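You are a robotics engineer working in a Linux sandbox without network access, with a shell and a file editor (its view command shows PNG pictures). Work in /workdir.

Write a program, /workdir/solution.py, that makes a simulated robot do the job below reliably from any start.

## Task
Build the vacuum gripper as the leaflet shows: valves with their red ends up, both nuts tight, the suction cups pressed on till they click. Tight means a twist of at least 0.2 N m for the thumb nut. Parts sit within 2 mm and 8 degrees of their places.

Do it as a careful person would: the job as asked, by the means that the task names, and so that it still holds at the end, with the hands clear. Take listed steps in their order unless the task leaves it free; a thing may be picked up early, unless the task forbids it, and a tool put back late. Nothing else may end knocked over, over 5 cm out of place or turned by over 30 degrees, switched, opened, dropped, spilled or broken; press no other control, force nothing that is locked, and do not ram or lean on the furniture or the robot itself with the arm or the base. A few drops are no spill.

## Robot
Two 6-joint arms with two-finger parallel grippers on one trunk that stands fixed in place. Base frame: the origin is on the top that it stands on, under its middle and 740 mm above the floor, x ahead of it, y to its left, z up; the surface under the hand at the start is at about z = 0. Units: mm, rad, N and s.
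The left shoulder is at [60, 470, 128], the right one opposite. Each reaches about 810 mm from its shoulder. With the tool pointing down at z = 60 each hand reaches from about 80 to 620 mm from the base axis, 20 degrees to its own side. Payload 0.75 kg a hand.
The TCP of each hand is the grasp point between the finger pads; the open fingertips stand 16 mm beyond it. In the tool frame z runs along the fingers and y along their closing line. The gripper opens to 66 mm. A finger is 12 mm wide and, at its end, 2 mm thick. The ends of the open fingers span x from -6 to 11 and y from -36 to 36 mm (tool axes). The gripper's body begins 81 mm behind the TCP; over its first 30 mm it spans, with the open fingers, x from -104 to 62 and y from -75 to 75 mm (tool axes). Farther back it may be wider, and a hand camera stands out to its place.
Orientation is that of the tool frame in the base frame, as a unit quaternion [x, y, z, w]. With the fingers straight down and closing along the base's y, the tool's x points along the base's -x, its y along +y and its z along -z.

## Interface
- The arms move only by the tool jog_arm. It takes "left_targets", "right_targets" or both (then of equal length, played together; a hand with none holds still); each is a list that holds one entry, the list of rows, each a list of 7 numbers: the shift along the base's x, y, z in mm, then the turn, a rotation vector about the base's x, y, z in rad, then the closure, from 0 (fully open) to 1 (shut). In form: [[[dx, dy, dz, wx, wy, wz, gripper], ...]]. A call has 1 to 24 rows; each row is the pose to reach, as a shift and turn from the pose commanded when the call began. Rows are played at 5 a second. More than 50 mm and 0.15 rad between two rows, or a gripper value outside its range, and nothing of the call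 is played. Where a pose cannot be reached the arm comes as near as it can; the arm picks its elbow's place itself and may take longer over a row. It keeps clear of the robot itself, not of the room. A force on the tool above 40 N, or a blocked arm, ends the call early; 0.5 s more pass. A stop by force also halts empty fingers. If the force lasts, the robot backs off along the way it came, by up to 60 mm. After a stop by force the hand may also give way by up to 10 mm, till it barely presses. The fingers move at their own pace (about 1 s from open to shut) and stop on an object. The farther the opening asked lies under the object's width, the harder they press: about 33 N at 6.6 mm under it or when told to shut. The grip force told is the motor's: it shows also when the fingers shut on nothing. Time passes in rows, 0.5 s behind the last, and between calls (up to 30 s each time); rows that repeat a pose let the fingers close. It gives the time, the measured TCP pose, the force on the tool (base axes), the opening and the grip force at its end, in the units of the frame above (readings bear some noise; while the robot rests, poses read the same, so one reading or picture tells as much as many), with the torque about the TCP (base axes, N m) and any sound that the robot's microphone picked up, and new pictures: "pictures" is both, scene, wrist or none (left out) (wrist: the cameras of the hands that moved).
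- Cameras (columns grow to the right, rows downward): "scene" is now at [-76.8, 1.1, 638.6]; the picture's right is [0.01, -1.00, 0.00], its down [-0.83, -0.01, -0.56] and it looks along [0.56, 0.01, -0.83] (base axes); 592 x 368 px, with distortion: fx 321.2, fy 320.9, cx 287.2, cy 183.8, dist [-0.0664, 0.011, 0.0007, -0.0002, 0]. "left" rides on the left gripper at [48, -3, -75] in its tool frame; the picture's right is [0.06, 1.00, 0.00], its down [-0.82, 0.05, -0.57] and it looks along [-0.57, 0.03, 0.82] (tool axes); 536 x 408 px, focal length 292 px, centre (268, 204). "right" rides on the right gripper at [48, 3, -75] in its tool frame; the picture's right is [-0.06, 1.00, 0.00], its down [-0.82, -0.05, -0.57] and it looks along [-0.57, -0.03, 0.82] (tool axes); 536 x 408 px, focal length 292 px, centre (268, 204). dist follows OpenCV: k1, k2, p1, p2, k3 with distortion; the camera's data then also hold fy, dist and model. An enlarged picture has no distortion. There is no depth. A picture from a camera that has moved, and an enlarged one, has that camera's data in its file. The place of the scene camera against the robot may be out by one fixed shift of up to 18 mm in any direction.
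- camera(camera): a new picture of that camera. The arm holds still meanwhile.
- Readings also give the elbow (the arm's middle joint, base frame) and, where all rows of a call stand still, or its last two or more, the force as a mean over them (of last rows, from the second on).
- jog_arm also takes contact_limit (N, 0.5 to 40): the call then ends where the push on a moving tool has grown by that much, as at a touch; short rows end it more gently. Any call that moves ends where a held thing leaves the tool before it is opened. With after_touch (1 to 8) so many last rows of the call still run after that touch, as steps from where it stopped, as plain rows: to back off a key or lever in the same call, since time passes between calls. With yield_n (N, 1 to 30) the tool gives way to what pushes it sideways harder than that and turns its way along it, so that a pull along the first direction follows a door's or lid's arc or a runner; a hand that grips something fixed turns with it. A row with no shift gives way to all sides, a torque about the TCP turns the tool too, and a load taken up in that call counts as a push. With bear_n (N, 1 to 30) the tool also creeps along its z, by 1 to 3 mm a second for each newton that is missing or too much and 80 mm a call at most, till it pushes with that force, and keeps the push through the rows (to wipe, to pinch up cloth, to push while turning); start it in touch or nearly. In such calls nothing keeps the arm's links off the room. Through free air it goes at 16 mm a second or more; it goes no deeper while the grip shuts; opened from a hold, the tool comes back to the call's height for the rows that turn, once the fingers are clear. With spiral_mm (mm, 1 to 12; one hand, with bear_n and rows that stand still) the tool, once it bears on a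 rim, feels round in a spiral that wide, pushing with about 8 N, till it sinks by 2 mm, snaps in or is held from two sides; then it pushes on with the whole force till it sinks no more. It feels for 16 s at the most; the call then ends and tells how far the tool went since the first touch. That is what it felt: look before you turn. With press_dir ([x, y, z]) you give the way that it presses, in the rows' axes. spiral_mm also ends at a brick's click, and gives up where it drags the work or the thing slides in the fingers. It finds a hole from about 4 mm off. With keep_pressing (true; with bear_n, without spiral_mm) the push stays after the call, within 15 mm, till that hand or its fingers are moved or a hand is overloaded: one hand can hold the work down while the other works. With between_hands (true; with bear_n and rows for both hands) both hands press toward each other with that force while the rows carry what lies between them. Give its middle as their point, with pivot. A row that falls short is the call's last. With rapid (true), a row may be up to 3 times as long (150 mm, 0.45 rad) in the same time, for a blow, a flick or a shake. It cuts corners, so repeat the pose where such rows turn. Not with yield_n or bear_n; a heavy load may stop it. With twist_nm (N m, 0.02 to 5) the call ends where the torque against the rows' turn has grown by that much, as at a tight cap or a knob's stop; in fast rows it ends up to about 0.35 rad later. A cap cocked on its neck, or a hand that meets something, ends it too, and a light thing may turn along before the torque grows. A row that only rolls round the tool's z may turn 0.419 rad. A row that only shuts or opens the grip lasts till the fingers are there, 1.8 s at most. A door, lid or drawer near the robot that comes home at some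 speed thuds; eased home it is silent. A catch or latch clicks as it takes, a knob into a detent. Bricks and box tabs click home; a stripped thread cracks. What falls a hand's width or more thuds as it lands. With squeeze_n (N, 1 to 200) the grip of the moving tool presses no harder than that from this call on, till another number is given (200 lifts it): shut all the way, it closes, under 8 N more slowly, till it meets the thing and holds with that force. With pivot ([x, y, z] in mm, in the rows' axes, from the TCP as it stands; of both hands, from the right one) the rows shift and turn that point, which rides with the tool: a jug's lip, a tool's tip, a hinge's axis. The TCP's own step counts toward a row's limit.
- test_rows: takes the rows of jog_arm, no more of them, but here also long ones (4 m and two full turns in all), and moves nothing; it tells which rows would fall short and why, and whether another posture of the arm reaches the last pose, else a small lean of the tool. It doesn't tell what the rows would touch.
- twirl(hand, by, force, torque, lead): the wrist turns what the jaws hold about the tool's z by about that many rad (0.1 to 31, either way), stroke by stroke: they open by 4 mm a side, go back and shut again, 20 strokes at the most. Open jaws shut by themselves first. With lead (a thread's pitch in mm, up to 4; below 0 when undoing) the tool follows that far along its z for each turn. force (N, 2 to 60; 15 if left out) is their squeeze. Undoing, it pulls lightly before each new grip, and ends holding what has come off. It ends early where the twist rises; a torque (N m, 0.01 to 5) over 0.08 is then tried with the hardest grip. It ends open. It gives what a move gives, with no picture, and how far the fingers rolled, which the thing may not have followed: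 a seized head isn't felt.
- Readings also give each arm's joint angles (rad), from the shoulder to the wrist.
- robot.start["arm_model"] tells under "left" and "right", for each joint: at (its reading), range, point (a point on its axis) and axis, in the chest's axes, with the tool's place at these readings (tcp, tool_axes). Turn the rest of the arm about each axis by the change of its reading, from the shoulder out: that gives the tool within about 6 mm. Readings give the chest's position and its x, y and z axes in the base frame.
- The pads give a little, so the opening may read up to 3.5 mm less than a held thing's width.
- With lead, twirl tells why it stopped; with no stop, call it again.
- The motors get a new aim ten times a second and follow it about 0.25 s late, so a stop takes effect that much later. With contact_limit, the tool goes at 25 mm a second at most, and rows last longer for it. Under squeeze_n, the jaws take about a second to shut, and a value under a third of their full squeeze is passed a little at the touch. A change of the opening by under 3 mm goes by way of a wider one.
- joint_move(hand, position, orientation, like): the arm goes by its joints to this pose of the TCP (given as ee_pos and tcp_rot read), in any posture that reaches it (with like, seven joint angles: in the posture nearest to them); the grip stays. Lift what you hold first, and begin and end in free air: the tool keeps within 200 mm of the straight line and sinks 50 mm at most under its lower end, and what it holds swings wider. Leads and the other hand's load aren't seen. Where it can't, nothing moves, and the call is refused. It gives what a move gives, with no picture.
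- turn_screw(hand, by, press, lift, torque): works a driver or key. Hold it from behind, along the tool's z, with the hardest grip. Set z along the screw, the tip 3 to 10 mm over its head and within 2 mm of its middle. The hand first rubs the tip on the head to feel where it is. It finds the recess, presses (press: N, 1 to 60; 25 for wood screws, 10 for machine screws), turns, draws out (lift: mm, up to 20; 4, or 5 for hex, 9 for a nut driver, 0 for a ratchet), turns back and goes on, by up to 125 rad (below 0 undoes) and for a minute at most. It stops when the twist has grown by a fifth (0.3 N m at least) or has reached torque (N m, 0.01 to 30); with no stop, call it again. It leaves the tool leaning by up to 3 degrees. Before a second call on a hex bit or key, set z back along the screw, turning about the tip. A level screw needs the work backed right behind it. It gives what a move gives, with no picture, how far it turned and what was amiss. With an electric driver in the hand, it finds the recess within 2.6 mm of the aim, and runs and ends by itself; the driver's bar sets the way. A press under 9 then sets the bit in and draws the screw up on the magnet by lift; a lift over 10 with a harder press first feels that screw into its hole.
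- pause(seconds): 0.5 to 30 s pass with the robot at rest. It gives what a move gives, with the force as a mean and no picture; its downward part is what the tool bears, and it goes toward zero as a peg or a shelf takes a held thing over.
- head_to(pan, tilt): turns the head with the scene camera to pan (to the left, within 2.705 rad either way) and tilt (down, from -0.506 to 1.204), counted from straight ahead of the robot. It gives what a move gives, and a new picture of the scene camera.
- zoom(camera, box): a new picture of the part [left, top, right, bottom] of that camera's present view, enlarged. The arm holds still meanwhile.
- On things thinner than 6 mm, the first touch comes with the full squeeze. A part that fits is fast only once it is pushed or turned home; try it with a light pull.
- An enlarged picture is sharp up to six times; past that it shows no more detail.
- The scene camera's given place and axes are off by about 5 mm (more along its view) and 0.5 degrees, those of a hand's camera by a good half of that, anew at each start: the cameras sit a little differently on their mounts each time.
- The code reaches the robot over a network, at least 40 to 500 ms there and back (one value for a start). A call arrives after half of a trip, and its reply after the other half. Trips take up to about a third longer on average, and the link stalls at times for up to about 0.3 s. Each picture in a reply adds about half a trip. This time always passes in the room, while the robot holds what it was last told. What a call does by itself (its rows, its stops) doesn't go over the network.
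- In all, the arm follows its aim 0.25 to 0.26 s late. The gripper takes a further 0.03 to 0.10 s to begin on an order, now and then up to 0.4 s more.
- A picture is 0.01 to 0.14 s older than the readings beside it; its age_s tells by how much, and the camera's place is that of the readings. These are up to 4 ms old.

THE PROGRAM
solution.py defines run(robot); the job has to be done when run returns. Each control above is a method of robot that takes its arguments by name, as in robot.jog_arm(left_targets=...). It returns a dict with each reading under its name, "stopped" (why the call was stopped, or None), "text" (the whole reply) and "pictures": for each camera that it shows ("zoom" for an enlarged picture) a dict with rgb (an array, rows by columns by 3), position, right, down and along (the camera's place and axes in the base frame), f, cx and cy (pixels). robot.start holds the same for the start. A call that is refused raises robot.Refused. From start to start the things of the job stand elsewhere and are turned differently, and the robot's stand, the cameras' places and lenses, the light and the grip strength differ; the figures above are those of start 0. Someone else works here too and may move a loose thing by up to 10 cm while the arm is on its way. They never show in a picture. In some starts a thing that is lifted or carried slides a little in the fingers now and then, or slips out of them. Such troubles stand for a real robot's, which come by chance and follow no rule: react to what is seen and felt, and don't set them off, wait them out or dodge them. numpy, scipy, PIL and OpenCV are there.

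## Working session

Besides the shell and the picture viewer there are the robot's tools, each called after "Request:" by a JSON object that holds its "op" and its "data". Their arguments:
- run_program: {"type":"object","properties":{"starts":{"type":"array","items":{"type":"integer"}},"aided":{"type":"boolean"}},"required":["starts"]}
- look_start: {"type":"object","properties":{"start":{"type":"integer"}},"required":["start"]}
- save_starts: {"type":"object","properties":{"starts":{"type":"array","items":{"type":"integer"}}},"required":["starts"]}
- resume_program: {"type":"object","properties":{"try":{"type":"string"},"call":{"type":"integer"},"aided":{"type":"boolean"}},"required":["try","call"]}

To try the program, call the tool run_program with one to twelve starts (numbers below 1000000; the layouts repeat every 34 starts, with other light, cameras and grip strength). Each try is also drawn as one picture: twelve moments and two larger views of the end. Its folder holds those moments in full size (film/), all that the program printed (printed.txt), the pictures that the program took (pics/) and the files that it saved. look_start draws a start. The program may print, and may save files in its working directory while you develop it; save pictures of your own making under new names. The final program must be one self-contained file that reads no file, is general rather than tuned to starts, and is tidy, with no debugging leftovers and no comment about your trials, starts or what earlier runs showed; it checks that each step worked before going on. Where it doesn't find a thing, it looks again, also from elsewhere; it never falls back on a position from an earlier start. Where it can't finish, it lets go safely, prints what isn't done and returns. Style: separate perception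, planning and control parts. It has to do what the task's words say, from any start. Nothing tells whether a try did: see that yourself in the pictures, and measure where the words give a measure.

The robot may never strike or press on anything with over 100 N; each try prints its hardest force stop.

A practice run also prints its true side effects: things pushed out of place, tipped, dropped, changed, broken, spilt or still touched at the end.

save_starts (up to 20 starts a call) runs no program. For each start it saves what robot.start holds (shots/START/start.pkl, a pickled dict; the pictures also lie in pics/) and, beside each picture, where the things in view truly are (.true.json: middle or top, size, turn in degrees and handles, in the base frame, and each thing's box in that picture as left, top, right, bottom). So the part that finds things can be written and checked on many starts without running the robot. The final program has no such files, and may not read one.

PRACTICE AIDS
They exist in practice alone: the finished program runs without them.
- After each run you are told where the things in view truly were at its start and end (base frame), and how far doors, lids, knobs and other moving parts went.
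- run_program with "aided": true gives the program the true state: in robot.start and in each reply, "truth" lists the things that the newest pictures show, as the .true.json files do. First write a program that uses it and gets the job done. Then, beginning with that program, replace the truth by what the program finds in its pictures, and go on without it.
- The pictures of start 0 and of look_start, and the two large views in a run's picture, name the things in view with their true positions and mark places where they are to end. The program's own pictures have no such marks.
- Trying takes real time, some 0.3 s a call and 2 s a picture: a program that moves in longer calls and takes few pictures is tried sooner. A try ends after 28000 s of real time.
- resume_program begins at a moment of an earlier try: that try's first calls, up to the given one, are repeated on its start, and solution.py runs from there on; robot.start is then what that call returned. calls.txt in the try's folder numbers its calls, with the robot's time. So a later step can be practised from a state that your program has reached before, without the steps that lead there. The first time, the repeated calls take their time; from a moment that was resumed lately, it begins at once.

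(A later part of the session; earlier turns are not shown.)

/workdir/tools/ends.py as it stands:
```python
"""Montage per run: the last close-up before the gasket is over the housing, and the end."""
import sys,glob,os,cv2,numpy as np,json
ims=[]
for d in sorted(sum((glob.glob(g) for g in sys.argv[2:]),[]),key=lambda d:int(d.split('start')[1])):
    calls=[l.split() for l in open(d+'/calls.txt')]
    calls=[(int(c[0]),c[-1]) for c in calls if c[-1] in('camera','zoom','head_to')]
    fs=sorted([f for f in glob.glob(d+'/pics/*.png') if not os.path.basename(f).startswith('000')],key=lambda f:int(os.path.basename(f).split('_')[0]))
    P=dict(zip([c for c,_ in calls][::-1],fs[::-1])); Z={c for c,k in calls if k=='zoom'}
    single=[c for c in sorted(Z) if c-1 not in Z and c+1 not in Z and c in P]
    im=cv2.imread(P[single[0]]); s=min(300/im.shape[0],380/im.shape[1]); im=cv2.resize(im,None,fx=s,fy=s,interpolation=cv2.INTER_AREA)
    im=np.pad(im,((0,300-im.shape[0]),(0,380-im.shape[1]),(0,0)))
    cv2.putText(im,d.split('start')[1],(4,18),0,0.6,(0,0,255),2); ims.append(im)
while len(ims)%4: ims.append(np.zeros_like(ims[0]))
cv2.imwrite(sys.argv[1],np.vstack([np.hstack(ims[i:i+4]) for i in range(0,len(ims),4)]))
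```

Request:
{"op": "run_program", "data": {"starts": [93,94,95,96,97,98,99,100,101,112,113,114], "aided": false}}

```text
start 93: the program ran to its end; ended at 847 s after 637 calls; force stops 0; side effects: none; picture: runs/042_start93/film.png
truly, at the start (base frame, mm): gripper housing middle [194.0, -52.0, 24.0], turned -128.0 degrees; check valve middle [198.0, 144.0, 11.0], turned 154.0 degrees; check valve middle [122.0, 220.0, 11.0], turned -47.0 degrees; check valve middle [410.0, 132.0, 11.0], turned 127.0 degrees; check valve middle [351.0, -151.0, 11.0], turned 82.0 degrees; check valve middle [396.0, -35.0, 11.0], turned -128.0 degrees; check valve middle [389.0, 168.0, 11.0], turned -104.0 degrees; filter cartridge middle [480.0, 311.0, 11.0], turned -95.0 degrees; ejector cartridge middle [423.0, 273.0, 11.0], turned 134.0 degrees; fiber gasket middle [295.0, 288.0, 16.0], turned -88.0 degrees; cup plate middle [237.0, -404.0, 26.0], turned -93.0 degrees; thumb nut middle [496.0, -10.0, 10.0], turned -80.0 degrees; thumb nut middle [418.0, 69.0, 10.0], turned -157.0 degrees; large suction cup middle [472.0, -215.0, 18.0], turned 27.0 degrees; large suction cup middle [476.0, -128.0, 18.0], turned 90.0 degrees; large suction cup middle [542.0, -364.0, 18.0], turned -28.0 degrees
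truly, at the end (base frame, mm): gripper housing middle [193.0, -52.0, 24.0], turned -128.0 degrees; fiber gasket middle [185.0, -47.0, 32.0], turned -128.0 degrees; cup plate middle [185.0, -47.0, 45.0], turned 51.0 degrees; thumb nut middle [120.0, -128.0, 49.0], turned 94.0 degrees; thumb nut middle [250.0, 36.0, 49.0], turned -35.0 degrees; large suction cup middle [117.0, -80.0, 60.0], turned 78.0 degrees; large suction cup middle [202.0, 26.0, 60.0], turned 126.0 degrees; large suction cup middle [252.0, -14.0, 60.0], turned 25.0 degrees; large suction cup middle [167.0, -120.0, 60.0], turned -90.0 degrees; small suction cup middle [210.0, -67.0, 58.0], turned 102.0 degrees; small suction cup middle [160.0, -27.0, 58.0], turned 131.0 degrees; plate rest middle [287.0, -378.0, 7.0], turned -105.0 degrees; gasket rest middle [295.0, 289.0, 7.0], turned -88.0 degrees
Setback: the cup plate has slipped out of the right hand
A nut is tightened with 0.40 N m.
A nut is tightened with 0.32 N m.
The gripper is built.

start 94: the program ran to its end; ended at 1075 s after 671 calls; force stops 0; side effects: none; picture: runs/042_start94/film.png
truly, at the start (base frame, mm): gripper housing middle [290.0, 60.0, 24.0], turned -90.0 degrees; check valve middle [391.0, 425.0, 11.0], turned -45.0 degrees; check valve middle [493.0, 38.0, 11.0], turned -3.0 degrees; check valve middle [280.0, 208.0, 11.0], turned 60.0 degrees; check valve middle [397.0, 245.0, 11.0], turned -83.0 degrees; check valve middle [496.0, 364.0, 11.0], turned 6.0 degrees; check valve middle [133.0, 81.0, 11.0], turned 100.0 degrees; filter cartridge middle [491.0, 201.0, 11.0], turned -19.0 degrees; ejector cartridge middle [401.0, 144.0, 11.0], turned -90.0 degrees; fiber gasket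 middle [276.0, 376.0, 16.0], turned -87.0 degrees; cup plate middle [158.0, -208.0, 21.0], turned -150.0 degrees; thumb nut middle [457.0, 104.0, 10.0], turned 34.0 degrees; thumb nut middle [169.0, 175.0, 10.0], turned 45.0 degrees; large suction cup middle [431.0, -332.0, 18.0], turned 34.0 degrees; large suction cup middle [498.0, -44.0, 18.0], turned 153.0 degrees; large suction cup middle [398.0, 2.0, 18.0], turned -6.0 degrees
truly, at the end (base frame, mm): gripper housing middle [289.0, 59.0, 24.0], turned -91.0 degrees; fiber gasket middle [279.0, 59.0, 32.0], turned -91.0 degrees; cup plate middle [279.0, 59.0, 45.0], turned 89.0 degrees; thumb nut middle [280.0, 164.0, 49.0], turned 165.0 degrees; thumb nut middle [278.0, -46.0, 49.0], turned 148.0 degrees; large suction cup middle [310.0, -10.0, 60.0], turned 33.0 degrees; large suction cup middle [246.0, -9.0, 60.0], turned -178.0 degrees; large suction cup middle [249.0, 127.0, 60.0], turned 111.0 degrees; large suction cup middle [313.0, 126.0, 60.0], turned -8.0 degrees; small suction cup middle [247.0, 59.0, 58.0], turned 50.0 degrees; small suction cup middle [311.0, 58.0, 58.0], turned 122.0 degrees; gasket rest middle [276.0, 376.0, 7.0], turned -87.0 degrees; plate rest middle [268.0, -242.0, 7.0], turned -81.0 degrees
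A nut is tightened with 0.34 N m.
A nut is tightened with 0.31 N m.
Setback: the right arm was stopped: stopped in row 6 (right hand): the held thing left the tool; the commanded pose is now the measured one
Setback: the large cup has slipped out of the right hand
The gripper is built.

start 95: the program ran to its end; ended at 963 s after 637 calls; force stops 0; side effects: none; picture: runs/042_start95/film.png
truly, at the start (base frame, mm): gripper housing middle [233.0, -102.0, 24.0], turned 4.0 degrees; check valve middle [487.0, 70.0, 11.0], turned -19.0 degrees; check valve middle [377.0, 21.0, 11.0], turned 5.0 degrees; check valve middle [308.0, 398.0, 11.0], turned 127.0 degrees; check valve middle [400.0, 78.0, 11.0], turned 21.0 degrees; check valve middle [465.0, -6.0, 11.0], turned -88.0 degrees; check valve middle [517.0, 176.0, 11.0], turned -20.0 degrees; filter cartridge middle [454.0, 216.0, 11.0], turned -66.0 degrees; ejector cartridge middle [411.0, 383.0, 11.0], turned 150.0 degrees; fiber gasket middle [251.0, 132.0, 16.0], turned -103.0 degrees; cup plate middle [179.0, -300.0, 17.0], turned 157.0 degrees; thumb nut middle [517.0, 299.0, 10.0], turned 112.0 degrees; thumb nut middle [417.0, -47.0, 10.0], turned 76.0 degrees; large suction cup middle [438.0, -137.0, 18.0], turned 89.0 degrees; large suction cup middle [425.0, -242.0, 18.0], turned 97.0 degrees; large suction cup middle [499.0, -287.0, 18.0], turned -22.0 degrees
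truly, at the end (base frame, mm): gripper housing middle [234.0, -103.0, 24.0], turned 3.0 degrees; fiber gasket middle [235.0, -113.0, 32.0], turned -177.0 degrees; cup plate middle [236.0, -113.0, 45.0], turned -177.0 degrees; thumb nut middle [340.0, -107.0, 49.0], turned 171.0 degrees; thumb nut middle [130.0, -119.0, 49.0], turned -62.0 degrees; large suction cup middle [166.0, -84.0, 60.0], turned 122.0 degrees; large suction cup middle [302.0, -77.0, 60.0], turned -4.0 degrees; large suction cup middle [170.0, -148.0, 60.0], turned 11.0 degrees; large suction cup middle [306.0, -141.0, 60.0], turned 113.0 degrees; small suction cup middle [234.0, -81.0, 58.0], turned -123.0 degrees; small suction cup middle [238.0, -145.0, 58.0], turned -13.0 degrees; plate rest middle [240.0, -312.0, 7.0], turned -120.0 degrees; gasket rest middle [251.0, 134.0, 7.0], turned -103.0 degrees
A nut is tightened with 0.31 N m.
A nut is tightened with 0.33 N m.
Setback: the fingers don't get hold of the large cup
The gripper is built.

start 96: the program ran to its end; ended at 906 s after 646 calls; force stops 0; side effects: none; picture: runs/042_start96/film.png
truly, at the start (base frame, mm): gripper housing middle [185.0, -98.0, 24.0], turned -105.0 degrees; check valve middle [505.0, 195.0, 11.0], turned -79.0 degrees; check valve middle [353.0, 95.0, 11.0], turned -122.0 degrees; check valve middle [251.0, 144.0, 11.0], turned -169.0 degrees; check valve middle [597.0, 206.0, 11.0], turned -160.0 degrees; check valve middle [318.0, 300.0, 11.0], turned 84.0 degrees; check valve middle [458.0, 289.0, 11.0], turned -128.0 degrees; filter cartridge middle [334.0, 180.0, 11.0], turned 83.0 degrees; ejector cartridge middle [433.0, 44.0, 11.0], turned 93.0 degrees; fiber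 gasket middle [104.0, 212.0, 16.0], turned -104.0 degrees; cup plate middle [257.0, -390.0, 26.0], turned -97.0 degrees; thumb nut middle [347.0, -32.0, 10.0], turned 73.0 degrees; thumb nut middle [485.0, -349.0, 10.0], turned -159.0 degrees; large suction cup middle [453.0, -233.0, 18.0], turned -2.0 degrees; large suction cup middle [438.0, -60.0, 18.0], turned -75.0 degrees; large suction cup middle [21.0, -212.0, 18.0], turned 52.0 degrees
truly, at the end (base frame, mm): gripper housing middle [185.0, -100.0, 24.0], turned -105.0 degrees; check valve middle [144.0, -89.0, 17.0], turned 7.0 degrees; check valve middle [188.0, -172.0, 17.0], turned -152.0 degrees; check valve middle [224.0, -40.0, 17.0], turned -129.0 degrees; filter cartridge middle [185.0, -61.0, 17.0], turned 52.0 degrees; ejector cartridge middle [166.0, -134.0, 17.0], turned 75.0 degrees; fiber gasket middle [175.0, -97.0, 32.0], turned -105.0 degrees; cup plate middle [176.0, -97.0, 45.0], turned -105.0 degrees; thumb nut middle [202.0, 4.0, 49.0], turned -130.0 degrees; thumb nut middle [148.0, -199.0, 49.0], turned 54.0 degrees; large suction cup middle [224.0, -40.0, 60.0], turned 13.0 degrees; large suction cup middle [127.0, -155.0, 60.0], turned -44.0 degrees; large suction cup middle [189.0, -171.0, 60.0], turned 21.0 degrees; large suction cup middle [162.0, -24.0, 60.0], turned 113.0 degrees; small suction cup middle [206.0, -105.0, 58.0], turned 146.0 degrees; small suction cup middle [145.0, -89.0, 58.0], turned 156.0 degrees
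Setback: the valve has slipped out of the left hand
A nut is tightened with 0.31 N m.
A nut is tightened with 0.30 N m.
The gripper is built.

start 97: the program ran to its end; ended at 914 s after 606 calls; force stops 0; side effects: none; picture: runs/042_start97/film.png
truly, at the start (base frame, mm): gripper housing middle [207.0, 42.0, 24.0], turned -12.0 degrees; check valve middle [413.0, 404.0, 11.0], turned -146.0 degrees; check valve middle [432.0, 250.0, 11.0], turned 150.0 degrees; check valve middle [498.0, 372.0, 11.0], turned -159.0 degrees; check valve middle [424.0, 182.0, 11.0], turned 99.0 degrees; check valve middle [575.0, 338.0, 11.0], turned -57.0 degrees; check valve middle [420.0, 291.0, 11.0], turned -54.0 degrees; filter cartridge middle [390.0, 501.0, 11.0], turned 31.0 degrees; ejector cartridge middle [340.0, 516.0, 11.0], turned 178.0 degrees; fiber gasket middle [267.0, 284.0, 16.0], turned -111.0 degrees; cup plate middle [131.0, -239.0, 16.0], turned -17.0 degrees; thumb nut middle [529.0, 325.0, 10.0], turned -158.0 degrees; thumb nut middle [505.0, -81.0, 10.0], turned 54.0 degrees; large suction cup middle [320.0, -205.0, 18.0], turned -28.0 degrees; large suction cup middle [432.0, -288.0, 18.0], turned 137.0 degrees; large suction cup middle [474.0, 109.0, 18.0], turned -10.0 degrees
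truly, at the end (base frame, mm): gripper housing middle [207.0, 41.0, 24.0], turned -12.0 degrees; fiber gasket middle [206.0, 30.0, 32.0], turned 168.0 degrees; cup plate middle [205.0, 31.0, 45.0], turned -12.0 degrees; thumb nut middle [308.0, 10.0, 49.0], turned -98.0 degrees; thumb nut middle [102.0, 53.0, 49.0], turned -168.0 degrees; large suction cup middle [132.0, 13.0, 60.0], turned 6.0 degrees; large suction cup middle [265.0, -15.0, 60.0], turned 170.0 degrees; large suction cup middle [146.0, 76.0, 60.0], turned -52.0 degrees; large suction cup middle [279.0, 48.0, 60.0], turned -22.0 degrees; small suction cup middle [212.0, 62.0, 58.0], turned -101.0 degrees; small suction cup middle [199.0, -1.0, 58.0], turned 40.0 degrees; gasket rest middle [267.0, 284.0, 7.0], turned -111.0 degrees; plate rest middle [196.0, -258.0, 7.0], turned -100.0 degrees
A nut is tightened with 0.32 N m.
A nut is tightened with 0.33 N m.
The gripper is built.

start 98: the program ran to its end; ended at 844 s after 614 calls; force stops 0; side effects: none; picture: runs/042_start98/film.png
truly, at the start (base frame, mm): gripper housing middle [258.0, -51.0, 24.0], turned -101.0 degrees; check valve middle [443.0, 248.0, 11.0], turned 104.0 degrees; check valve middle [412.0, -72.0, 11.0], turned -34.0 degrees; check valve middle [383.0, 70.0, 11.0], turned -60.0 degrees; check valve middle [472.0, -50.0, 11.0], turned 68.0 degrees; check valve middle [525.0, 389.0, 11.0], turned -129.0 degrees; check valve middle [494.0, 308.0, 11.0], turned 125.0 degrees; filter cartridge middle [448.0, 172.0, 11.0], turned -51.0 degrees; ejector cartridge middle [430.0, 62.0, 11.0], turned 122.0 degrees; fiber gasket middle [322.0, 220.0, 16.0], turned -88.0 degrees; cup plate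 middle [245.0, -351.0, 26.0], turned -88.0 degrees; thumb nut middle [489.0, 247.0, 10.0], turned -133.0 degrees; thumb nut middle [510.0, -273.0, 10.0], turned 53.0 degrees; large suction cup middle [469.0, -361.0, 18.0], turned 97.0 degrees; large suction cup middle [402.0, -376.0, 18.0], turned 138.0 degrees; large suction cup middle [411.0, -202.0, 18.0], turned -94.0 degrees
truly, at the end (base frame, mm): gripper housing middle [258.0, -52.0, 24.0], turned -101.0 degrees; fiber gasket middle [248.0, -51.0, 32.0], turned -101.0 degrees; cup plate middle [248.0, -51.0, 45.0], turned -101.0 degrees; thumb nut middle [269.0, 53.0, 49.0], turned -1.0 degrees; thumb nut middle [227.0, -153.0, 49.0], turned -169.0 degrees; large suction cup middle [266.0, -124.0, 60.0], turned 106.0 degrees; large suction cup middle [230.0, 22.0, 60.0], turned -159.0 degrees; large suction cup middle [203.0, -111.0, 60.0], turned -61.0 degrees; large suction cup middle [293.0, 9.0, 60.0], turned -161.0 degrees; small suction cup middle [280.0, -57.0, 58.0], turned 103.0 degrees; small suction cup middle [217.0, -45.0, 58.0], turned -151.0 degrees; plate rest middle [245.0, -351.0, 7.0], turned -88.0 degrees; gasket rest middle [322.0, 220.0, 7.0], turned -88.0 degrees
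A nut is tightened with 0.42 N m.
A nut is tightened with 0.33 N m.
The gripper is built.

start 99: the program ran to its end; ended at 949 s after 621 calls; force stops 0; side effects: none; picture: runs/042_start99/film.png
truly, at the start (base frame, mm): gripper housing middle [273.0, 99.0, 24.0], turned 89.0 degrees; check valve middle [111.0, 200.0, 11.0], turned -35.0 degrees; check valve middle [466.0, 438.0, 11.0], turned -164.0 degrees; check valve middle [457.0, 129.0, 11.0], turned -45.0 degrees; check valve middle [376.0, 245.0, 11.0], turned -80.0 degrees; check valve middle [413.0, 106.0, 11.0], turned 40.0 degrees; check valve middle [37.0, 301.0, 11.0], turned 38.0 degrees; filter cartridge middle [414.0, 504.0, 11.0], turned -151.0 degrees; ejector cartridge middle [422.0, 324.0, 11.0], turned -71.0 degrees; fiber gasket middle [243.0, 394.0, 16.0], turned -94.0 degrees; cup plate middle [224.0, -297.0, 26.0], turned -178.0 degrees; thumb nut middle [371.0, 372.0, 10.0], turned -100.0 degrees; thumb nut middle [63.0, -82.0, 10.0], turned -79.0 degrees; large suction cup middle [420.0, 53.0, 18.0], turned -64.0 degrees; large suction cup middle [560.0, -136.0, 18.0], turned 155.0 degrees; large suction cup middle [390.0, -235.0, 18.0], turned -6.0 degrees
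truly, at the end (base frame, mm): gripper housing middle [271.0, 100.0, 24.0], turned 88.0 degrees; fiber gasket middle [281.0, 100.0, 32.0], turned -92.0 degrees; cup plate middle [280.0, 101.0, 45.0], turned 88.0 degrees; thumb nut middle [284.0, 205.0, 49.0], turned 4.0 degrees; thumb nut middle [278.0, -5.0, 49.0], turned 73.0 degrees; large suction cup middle [314.0, 168.0, 60.0], turned -66.0 degrees; large suction cup middle [250.0, 169.0, 60.0], turned -161.0 degrees; large suction cup middle [246.0, 33.0, 60.0], turned 23.0 degrees; large suction cup middle [310.0, 32.0, 60.0], turned 143.0 degrees; small suction cup middle [312.0, 100.0, 58.0], turned 142.0 degrees; small suction cup middle [248.0, 101.0, 58.0], turned -12.0 degrees; gasket rest middle [243.0, 394.0, 7.0], turned -94.0 degrees; plate rest middle [274.0, -219.0, 7.0], turned -104.0 degrees; parts carton middle [637.0, -440.0, 32.0], turned -87.0 degrees; parts bin middle [625.0, -440.0, 38.0], turned -89.0 degrees; parts carton middle [637.0, 540.0, 32.0], turned -90.0 degrees
Setback: the ejector isn't where it was seen
A nut is tightened with 0.32 N m.
A nut is tightened with 0.35 N m.
The gripper is built.

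start 100: the program ran to its end; ended at 907 s after 592 calls; force stops 0; side effects: none; picture: runs/042_start100/film.png
truly, at the start (base frame, mm): gripper housing middle [247.0, 114.0, 24.0], turned -91.0 degrees; check valve middle [76.0, 124.0, 11.0], turned 77.0 degrees; check valve middle [401.0, 520.0, 11.0], turned -91.0 degrees; check valve middle [345.0, 95.0, 11.0], turned 105.0 degrees; check valve middle [386.0, 232.0, 11.0], turned -4.0 degrees; check valve middle [210.0, 259.0, 11.0], turned -8.0 degrees; check valve middle [132.0, 251.0, 11.0], turned 93.0 degrees; filter cartridge middle [410.0, 397.0, 11.0], turned 20.0 degrees; ejector cartridge middle [462.0, 399.0, 11.0], turned -71.0 degrees; fiber gasket middle [253.0, 416.0, 16.0], turned -88.0 degrees; cup plate middle [134.0, -238.0, 26.0], turned -45.0 degrees; thumb nut middle [295.0, -66.0, 10.0], turned 25.0 degrees; thumb nut middle [442.0, -5.0, 10.0], turned -11.0 degrees; large suction cup middle [415.0, 159.0, 18.0], turned -101.0 degrees; large suction cup middle [573.0, -103.0, 18.0], turned 119.0 degrees; large suction cup middle [121.0, 18.0, 18.0], turned -52.0 degrees
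truly, at the end (base frame, mm): gripper housing middle [247.0, 114.0, 24.0], turned -92.0 degrees; fiber gasket middle [238.0, 114.0, 32.0], turned -91.0 degrees; cup plate middle [238.0, 115.0, 45.0], turned 89.0 degrees; thumb nut middle [235.0, 10.0, 49.0], turned 163.0 degrees; thumb nut middle [240.0, 220.0, 49.0], turned -168.0 degrees; large suction cup middle [208.0, 184.0, 60.0], turned -117.0 degrees; large suction cup middle [204.0, 48.0, 60.0], turned 164.0 degrees; large suction cup middle [268.0, 46.0, 60.0], turned -38.0 degrees; large suction cup middle [271.0, 182.0, 60.0], turned -4.0 degrees; small suction cup middle [270.0, 114.0, 58.0], turned -162.0 degrees; small suction cup middle [206.0, 116.0, 58.0], turned 43.0 degrees; gasket rest middle [253.0, 416.0, 7.0], turned -88.0 degrees; plate rest middle [176.0, -201.0, 7.0], turned -78.0 degrees; parts carton middle [637.0, -440.0, 32.0], turned -87.0 degrees; parts bin middle [625.0, -440.0, 38.0], turned -89.0 degrees; leaflet middle [599.0, 181.0, 133.0], turned -88.0 degrees
A nut is tightened with 0.34 N m.
A nut is tightened with 0.31 N m.
The gripper is built.

start 101: the program ran to its end; ended at 843 s after 638 calls; force stops 0; side effects: none; picture: runs/042_start101/film.png
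truly, at the start (base frame, mm): gripper housing middle [287.0, 80.0, 24.0], turned -89.0 degrees; check valve middle [174.0, 221.0, 11.0], turned 171.0 degrees; check valve middle [446.0, 374.0, 11.0], turned 163.0 degrees; check valve middle [426.0, 138.0, 11.0], turned 98.0 degrees; check valve middle [447.0, 181.0, 11.0], turned 118.0 degrees; check valve middle [409.0, 485.0, 11.0], turned -28.0 degrees; check valve middle [540.0, 306.0, 11.0], turned -25.0 degrees; filter cartridge middle [395.0, 212.0, 11.0], turned 172.0 degrees; ejector cartridge middle [477.0, 271.0, 11.0], turned -130.0 degrees; fiber gasket middle [274.0, 345.0, 16.0], turned -90.0 degrees; cup plate middle [161.0, -185.0, 20.0], turned 29.0 degrees; thumb nut middle [419.0, -64.0, 10.0], turned -121.0 degrees; thumb nut middle [421.0, 1.0, 10.0], turned 10.0 degrees; large suction cup middle [485.0, -25.0, 18.0], turned -155.0 degrees; large suction cup middle [367.0, -187.0, 18.0], turned 175.0 degrees; large suction cup middle [464.0, 70.0, 18.0], turned -39.0 degrees
truly, at the end (base frame, mm): gripper housing middle [287.0, 81.0, 24.0], turned -89.0 degrees; fiber gasket middle [277.0, 82.0, 32.0], turned -89.0 degrees; cup plate middle [276.0, 81.0, 45.0], turned -89.0 degrees; thumb nut middle [278.0, -24.0, 49.0], turned 37.0 degrees; thumb nut middle [275.0, 186.0, 49.0], turned 140.0 degrees; large suction cup middle [307.0, 150.0, 60.0], turned -168.0 degrees; large suction cup middle [245.0, 13.0, 60.0], turned -154.0 degrees; large suction cup middle [243.0, 148.0, 60.0], turned -57.0 degrees; large suction cup middle [309.0, 14.0, 60.0], turned 61.0 degrees; small suction cup middle [308.0, 82.0, 58.0], turned 50.0 degrees; small suction cup middle [244.0, 81.0, 58.0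], turned 136.0 degrees; gasket rest middle [274.0, 345.0, 7.0], turned -90.0 degrees; plate rest middle [234.0, -226.0, 7.0], turned -118.0 degrees
A nut is tightened with 0.39 N m.
A nut is tightened with 0.35 N m.
The gripper is built.

start 112: the program ran to its end; ended at 765 s after 585 calls; force stops 0; side effects: none; picture: runs/042_start112/film.png
truly, at the start (base frame, mm): gripper housing middle [240.0, 69.0, 24.0], turned -99.0 degrees; check valve middle [432.0, 50.0, 11.0], turned -152.0 degrees; check valve middle [550.0, 371.0, 11.0], turned 148.0 degrees; check valve middle [438.0, 227.0, 11.0], turned 83.0 degrees; check valve middle [434.0, 90.0, 11.0], turned 116.0 degrees; check valve middle [519.0, 274.0, 11.0], turned 165.0 degrees; check valve middle [388.0, 233.0, 11.0], turned 44.0 degrees; filter cartridge middle [380.0, 503.0, 11.0], turned -158.0 degrees; ejector cartridge middle [429.0, 395.0, 11.0], turned 119.0 degrees; fiber gasket middle [270.0, 366.0, 16.0], turned -96.0 degrees; cup plate middle [167.0, -220.0, 20.0], turned 67.0 degrees; thumb nut middle [506.0, 190.0, 10.0], turned 90.0 degrees; thumb nut middle [365.0, -189.0, 10.0], turned 162.0 degrees; large suction cup middle [500.0, 17.0, 18.0], turned 11.0 degrees; large suction cup middle [575.0, -220.0, 18.0], turned 78.0 degrees; large suction cup middle [482.0, -96.0, 18.0], turned 112.0 degrees
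truly, at the end (base frame, mm): gripper housing middle [240.0, 69.0, 24.0], turned -99.0 degrees; fiber gasket middle [231.0, 70.0, 32.0], turned -99.0 degrees; cup plate middle [231.0, 70.0, 45.0], turned 81.0 degrees; thumb nut middle [247.0, 174.0, 49.0], turned -129.0 degrees; thumb nut middle [214.0, -33.0, 49.0], turned -109.0 degrees; large suction cup middle [273.0, 133.0, 60.0], turned 0.0 degrees; large suction cup middle [210.0, 143.0, 60.0], turned 129.0 degrees; large suction cup middle [252.0, -2.0, 60.0], turned 133.0 degrees; large suction cup middle [188.0, 8.0, 60.0], turned 173.0 degrees; small suction cup middle [199.0, 76.0, 58.0], turned -169.0 degrees; small suction cup middle [262.0, 65.0, 58.0], turned -120.0 degrees; gasket rest middle [269.0, 366.0, 7.0], turned -96.0 degrees; plate rest middle [269.0, -244.0, 7.0], turned -94.0 degrees
A nut is tightened with 0.36 N m.
A nut is tightened with 0.32 N m.
The gripper is built.

start 113: the program ran to its end; ended at 1092 s after 625 calls; force stops 0; side effects: none; picture: runs/042_start113/film.png
truly, at the start (base frame, mm): gripper housing middle [165.0, 66.0, 24.0], turned 84.0 degrees; check valve middle [492.0, 314.0, 11.0], turned -118.0 degrees; check valve middle [336.0, 161.0, 11.0], turned -12.0 degrees; check valve middle [427.0, 191.0, 11.0], turned 89.0 degrees; check valve middle [298.0, 145.0, 11.0], turned 148.0 degrees; check valve middle [445.0, -37.0, 11.0], turned 22.0 degrees; check valve middle [396.0, 115.0, 11.0], turned -166.0 degrees; filter cartridge middle [450.0, 83.0, 11.0], turned 84.0 degrees; ejector cartridge middle [622.0, 307.0, 11.0], turned -158.0 degrees; fiber gasket middle [279.0, 359.0, 16.0], turned -83.0 degrees; cup plate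 middle [157.0, -256.0, 21.0], turned 9.0 degrees; thumb nut middle [380.0, -87.0, 10.0], turned 150.0 degrees; thumb nut middle [384.0, 376.0, 10.0], turned 94.0 degrees; large suction cup middle [370.0, -332.0, 18.0], turned -173.0 degrees; large suction cup middle [423.0, -174.0, 18.0], turned -153.0 degrees; large suction cup middle [397.0, -19.0, 18.0], turned 97.0 degrees
truly, at the end (base frame, mm): gripper housing middle [165.0, 68.0, 24.0], turned 84.0 degrees; fiber gasket middle [176.0, 66.0, 32.0], turned -96.0 degrees; cup plate middle [175.0, 67.0, 45.0], turned 84.0 degrees; thumb nut middle [163.0, -38.0, 49.0], turned -48.0 degrees; thumb nut middle [187.0, 171.0, 49.0], turned -173.0 degrees; large suction cup middle [200.0, -4.0, 60.0], turned -119.0 degrees; large suction cup middle [151.0, 138.0, 60.0], turned -115.0 degrees; large suction cup middle [214.0, 132.0, 60.0], turned 90.0 degrees; large suction cup middle [136.0, 3.0, 60.0], turned -22.0 degrees; small suction cup middle [144.0, 71.0, 58.0], turned -71.0 degrees; small suction cup middle [207.0, 64.0, 58.0], turned 55.0 degrees; gasket rest middle [279.0, 359.0, 7.0], turned -83.0 degrees; plate rest middle [235.0, -226.0, 7.0], turned -90.0 degrees; parts carton middle [637.0, -490.0, 32.0], turned -87.0 degrees; parts bin middle [625.0, -490.0, 38.0], turned -89.0 degrees; parts carton middle [637.0, 490.0, 32.0], turned -90.0 degrees
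A nut is tightened with 0.34 N m.
A nut is tightened with 0.30 N m.
The gripper is built.

start 114: the program ran to its end; ended at 871 s after 592 calls; force stops 0; side effects: none; picture: runs/042_start114/film.png
truly, at the start (base frame, mm): gripper housing middle [254.0, -42.0, 24.0], turned 15.0 degrees; check valve middle [451.0, 190.0, 11.0], turned 179.0 degrees; check valve middle [549.0, 286.0, 11.0], turned -105.0 degrees; check valve middle [392.0, 163.0, 11.0], turned 44.0 degrees; check valve middle [460.0, 96.0, 11.0], turned -67.0 degrees; check valve middle [435.0, 293.0, 11.0], turned -131.0 degrees; check valve middle [476.0, 236.0, 11.0], turned -50.0 degrees; filter cartridge middle [434.0, 241.0, 11.0], turned 109.0 degrees; ejector cartridge middle [307.0, 413.0, 11.0], turned 91.0 degrees; fiber gasket middle [282.0, 225.0, 16.0], turned -90.0 degrees; cup plate middle [163.0, -289.0, 21.0], turned 150.0 degrees; thumb nut middle [174.0, 113.0, 10.0], turned 160.0 degrees; thumb nut middle [489.0, -223.0, 10.0], turned -129.0 degrees; large suction cup middle [495.0, -137.0, 18.0], turned -81.0 degrees; large suction cup middle [401.0, -232.0, 18.0], turned 107.0 degrees; large suction cup middle [385.0, -457.0, 18.0], turned -146.0 degrees
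truly, at the end (base frame, mm): gripper housing middle [254.0, -42.0, 24.0], turned 14.0 degrees; fiber gasket middle [257.0, -51.0, 32.0], turned -166.0 degrees; cup plate middle [256.0, -51.0, 45.0], turned -166.0 degrees; thumb nut middle [154.0, -76.0, 49.0], turned -65.0 degrees; thumb nut middle [358.0, -26.0, 49.0], turned 24.0 degrees; large suction cup middle [329.0, -66.0, 60.0], turned -67.0 degrees; large suction cup middle [182.0, -36.0, 60.0], turned 151.0 degrees; large suction cup middle [197.0, -98.0, 60.0], turned -72.0 degrees; large suction cup middle [314.0, -4.0, 60.0], turned 99.0 degrees; small suction cup middle [263.0, -82.0, 58.0], turned 20.0 degrees; small suction cup middle [248.0, -20.0, 58.0], turned -18.0 degrees; plate rest middle [215.0, -283.0, 7.0], turned -79.0 degrees; gasket rest middle [282.0, 225.0, 7.0], turned -90.0 degrees
A nut is tightened with 0.30 N m.
A nut is tightened with 0.31 N m.
The gripper is built.
```

```bash
cd /workdir && cmp /tmp/final_042.py solution.py && echo same && wc -l solution.py && python -m py_compile solution.py && python tools/ends.py v/a.png 'runs/042*' && ls runs | grep '^042'
```

```text
same
2732 solution.py
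042_start100
042_start101
042_start112
042_start113
042_start114
042_start93
042_start94
042_start95
042_start96
042_start97
042_start98
042_start99
```

```bash
cd /workdir && grep -nE "open\(|\.load\(|imread|imwrite|truth|pickle|start ?[0-9]|trial|debug|TODO" solution.py | head -20; sed -n 1,40p solution.py
```

```text
"""Builds the vacuum gripper of the leaflet with two arms.

The file has four parts: geometry and part models, perception, planning and control.
Lengths are in mm and angles in rad; a pose is a 4 x 4 matrix.
"""
import contextlib
import copy
import itertools
from dataclasses import dataclass, replace
from functools import cache, cached_property, partial

import cv2
import numpy as np
from scipy.optimize import least_squares, linear_sum_assignment
from scipy.spatial import ConvexHull
from scipy.spatial.transform import Rotation

cv2.setNumThreads(1)

# ======================================================================================
# Geometry
# ======================================================================================

UP = np.array([0.0, 0.0, 1.0])


def pose_of(position=(0, 0, 0), turn=(0, 0, 0)):
    """Pose from a position and either a rotation vector or a rotation matrix."""
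    turn = np.asarray(turn, float)
    pose = np.eye(4)
    pose[:3, :3] = turn if turn.ndim == 2 else cv2.Rodrigues(turn)[0]
    pose[:3, 3] = position
    return pose


def about_z(angle):
    c, s = np.cos(angle), np.sin(angle)
    return np.array([[c, -s, 0], [s, c, 0], [0, 0, 1]])
```

View /workdir/v/a.png

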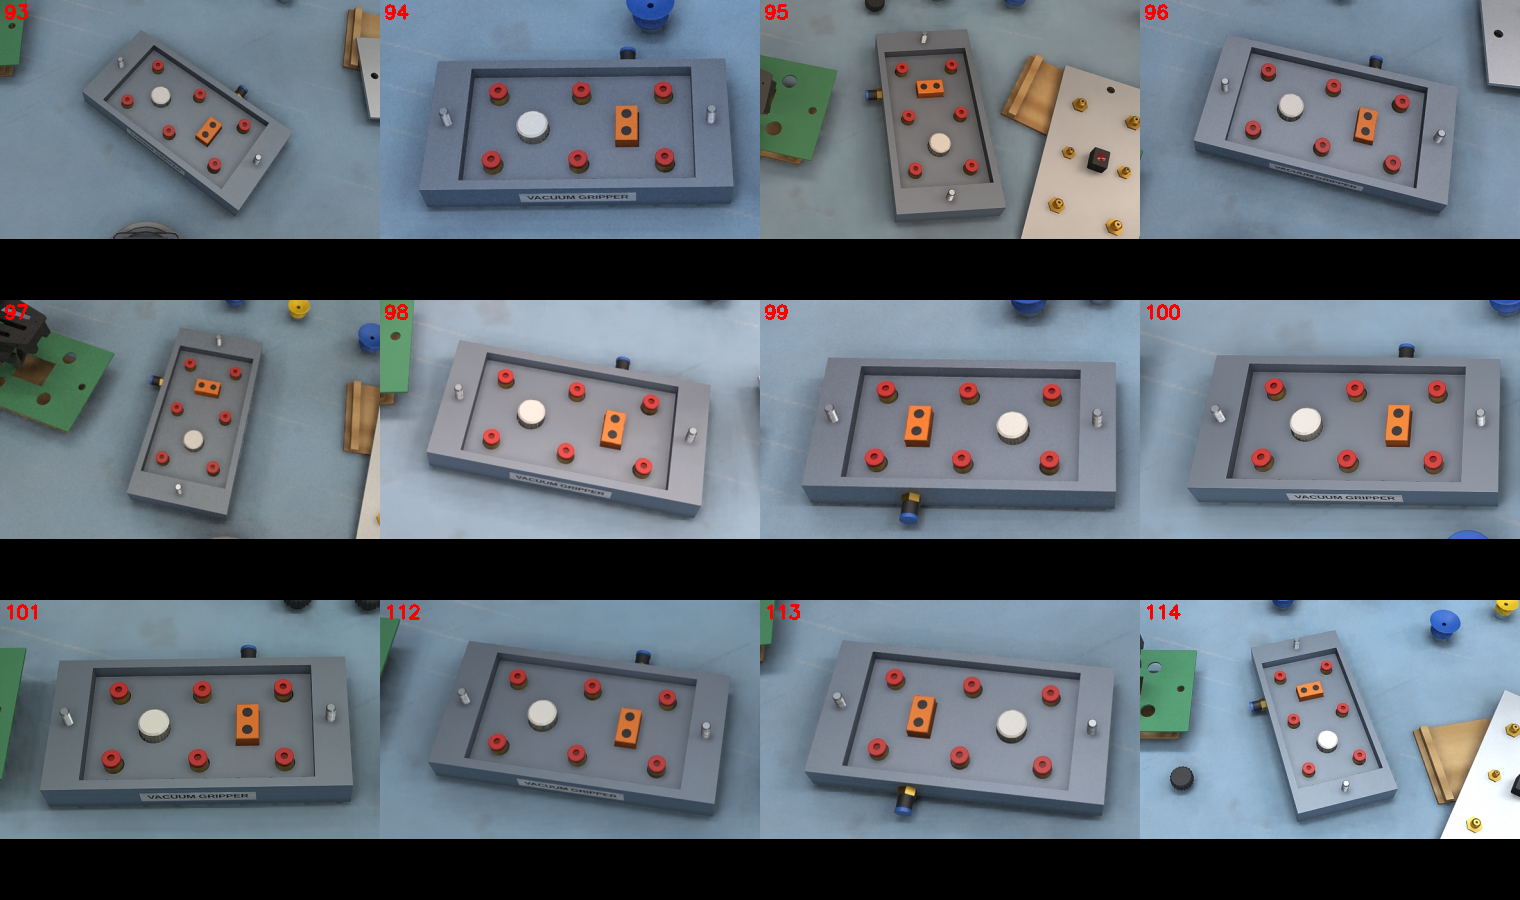

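```bash
cd /workdir && for d in runs/042_*; do echo "== $d"; grep -v '^\s*$' $d/printed.txt | tail -n 8; done
```

```text
== runs/042_start100
A nut is tightened with 0.34 N m.
A nut is tightened with 0.31 N m.
The gripper is built.
== runs/042_start101
A nut is tightened with 0.39 N m.
A nut is tightened with 0.35 N m.
The gripper is built.
== runs/042_start112
A nut is tightened with 0.36 N m.
A nut is tightened with 0.32 N m.
The gripper is built.
== runs/042_start113
A nut is tightened with 0.34 N m.
A nut is tightened with 0.30 N m.
The gripper is built.
== runs/042_start114
A nut is tightened with 0.30 N m.
A nut is tightened with 0.31 N m.
The gripper is built.
== runs/042_start93
Setback: the cup plate has slipped out of the right hand
A nut is tightened with 0.40 N m.
A nut is tightened with 0.32 N m.
The gripper is built.
== runs/042_start94
A nut is tightened with 0.34 N m.
A nut is tightened with 0.31 N m.
Setback: the right arm was stopped: stopped in row 6 (right hand): the held thing left the tool; the commanded pose is now the measured one
Setback: the large cup has slipped out of the right hand
The gripper is built.
== runs/042_start95
A nut is tightened with 0.31 N m.
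A nut is tightened with 0.33 N m.
Setback: the fingers don't get hold of the large cup
The gripper is built.
== runs/042_start96
Setback: the valve has slipped out of the left hand
A nut is tightened with 0.31 N m.
A nut is tightened with 0.30 N m.
The gripper is built.
== runs/042_start97
A nut is tightened with 0.32 N m.
A nut is tightened with 0.33 N m.
The gripper is built.
== runs/042_start98
A nut is tightened with 0.42 N m.
A nut is tightened with 0.33 N m.
The gripper is built.
== runs/042_start99
Setback: the ejector isn't where it was seen
A nut is tightened with 0.32 N m.
A nut is tightened with 0.35 N m.
The gripper is built.
```

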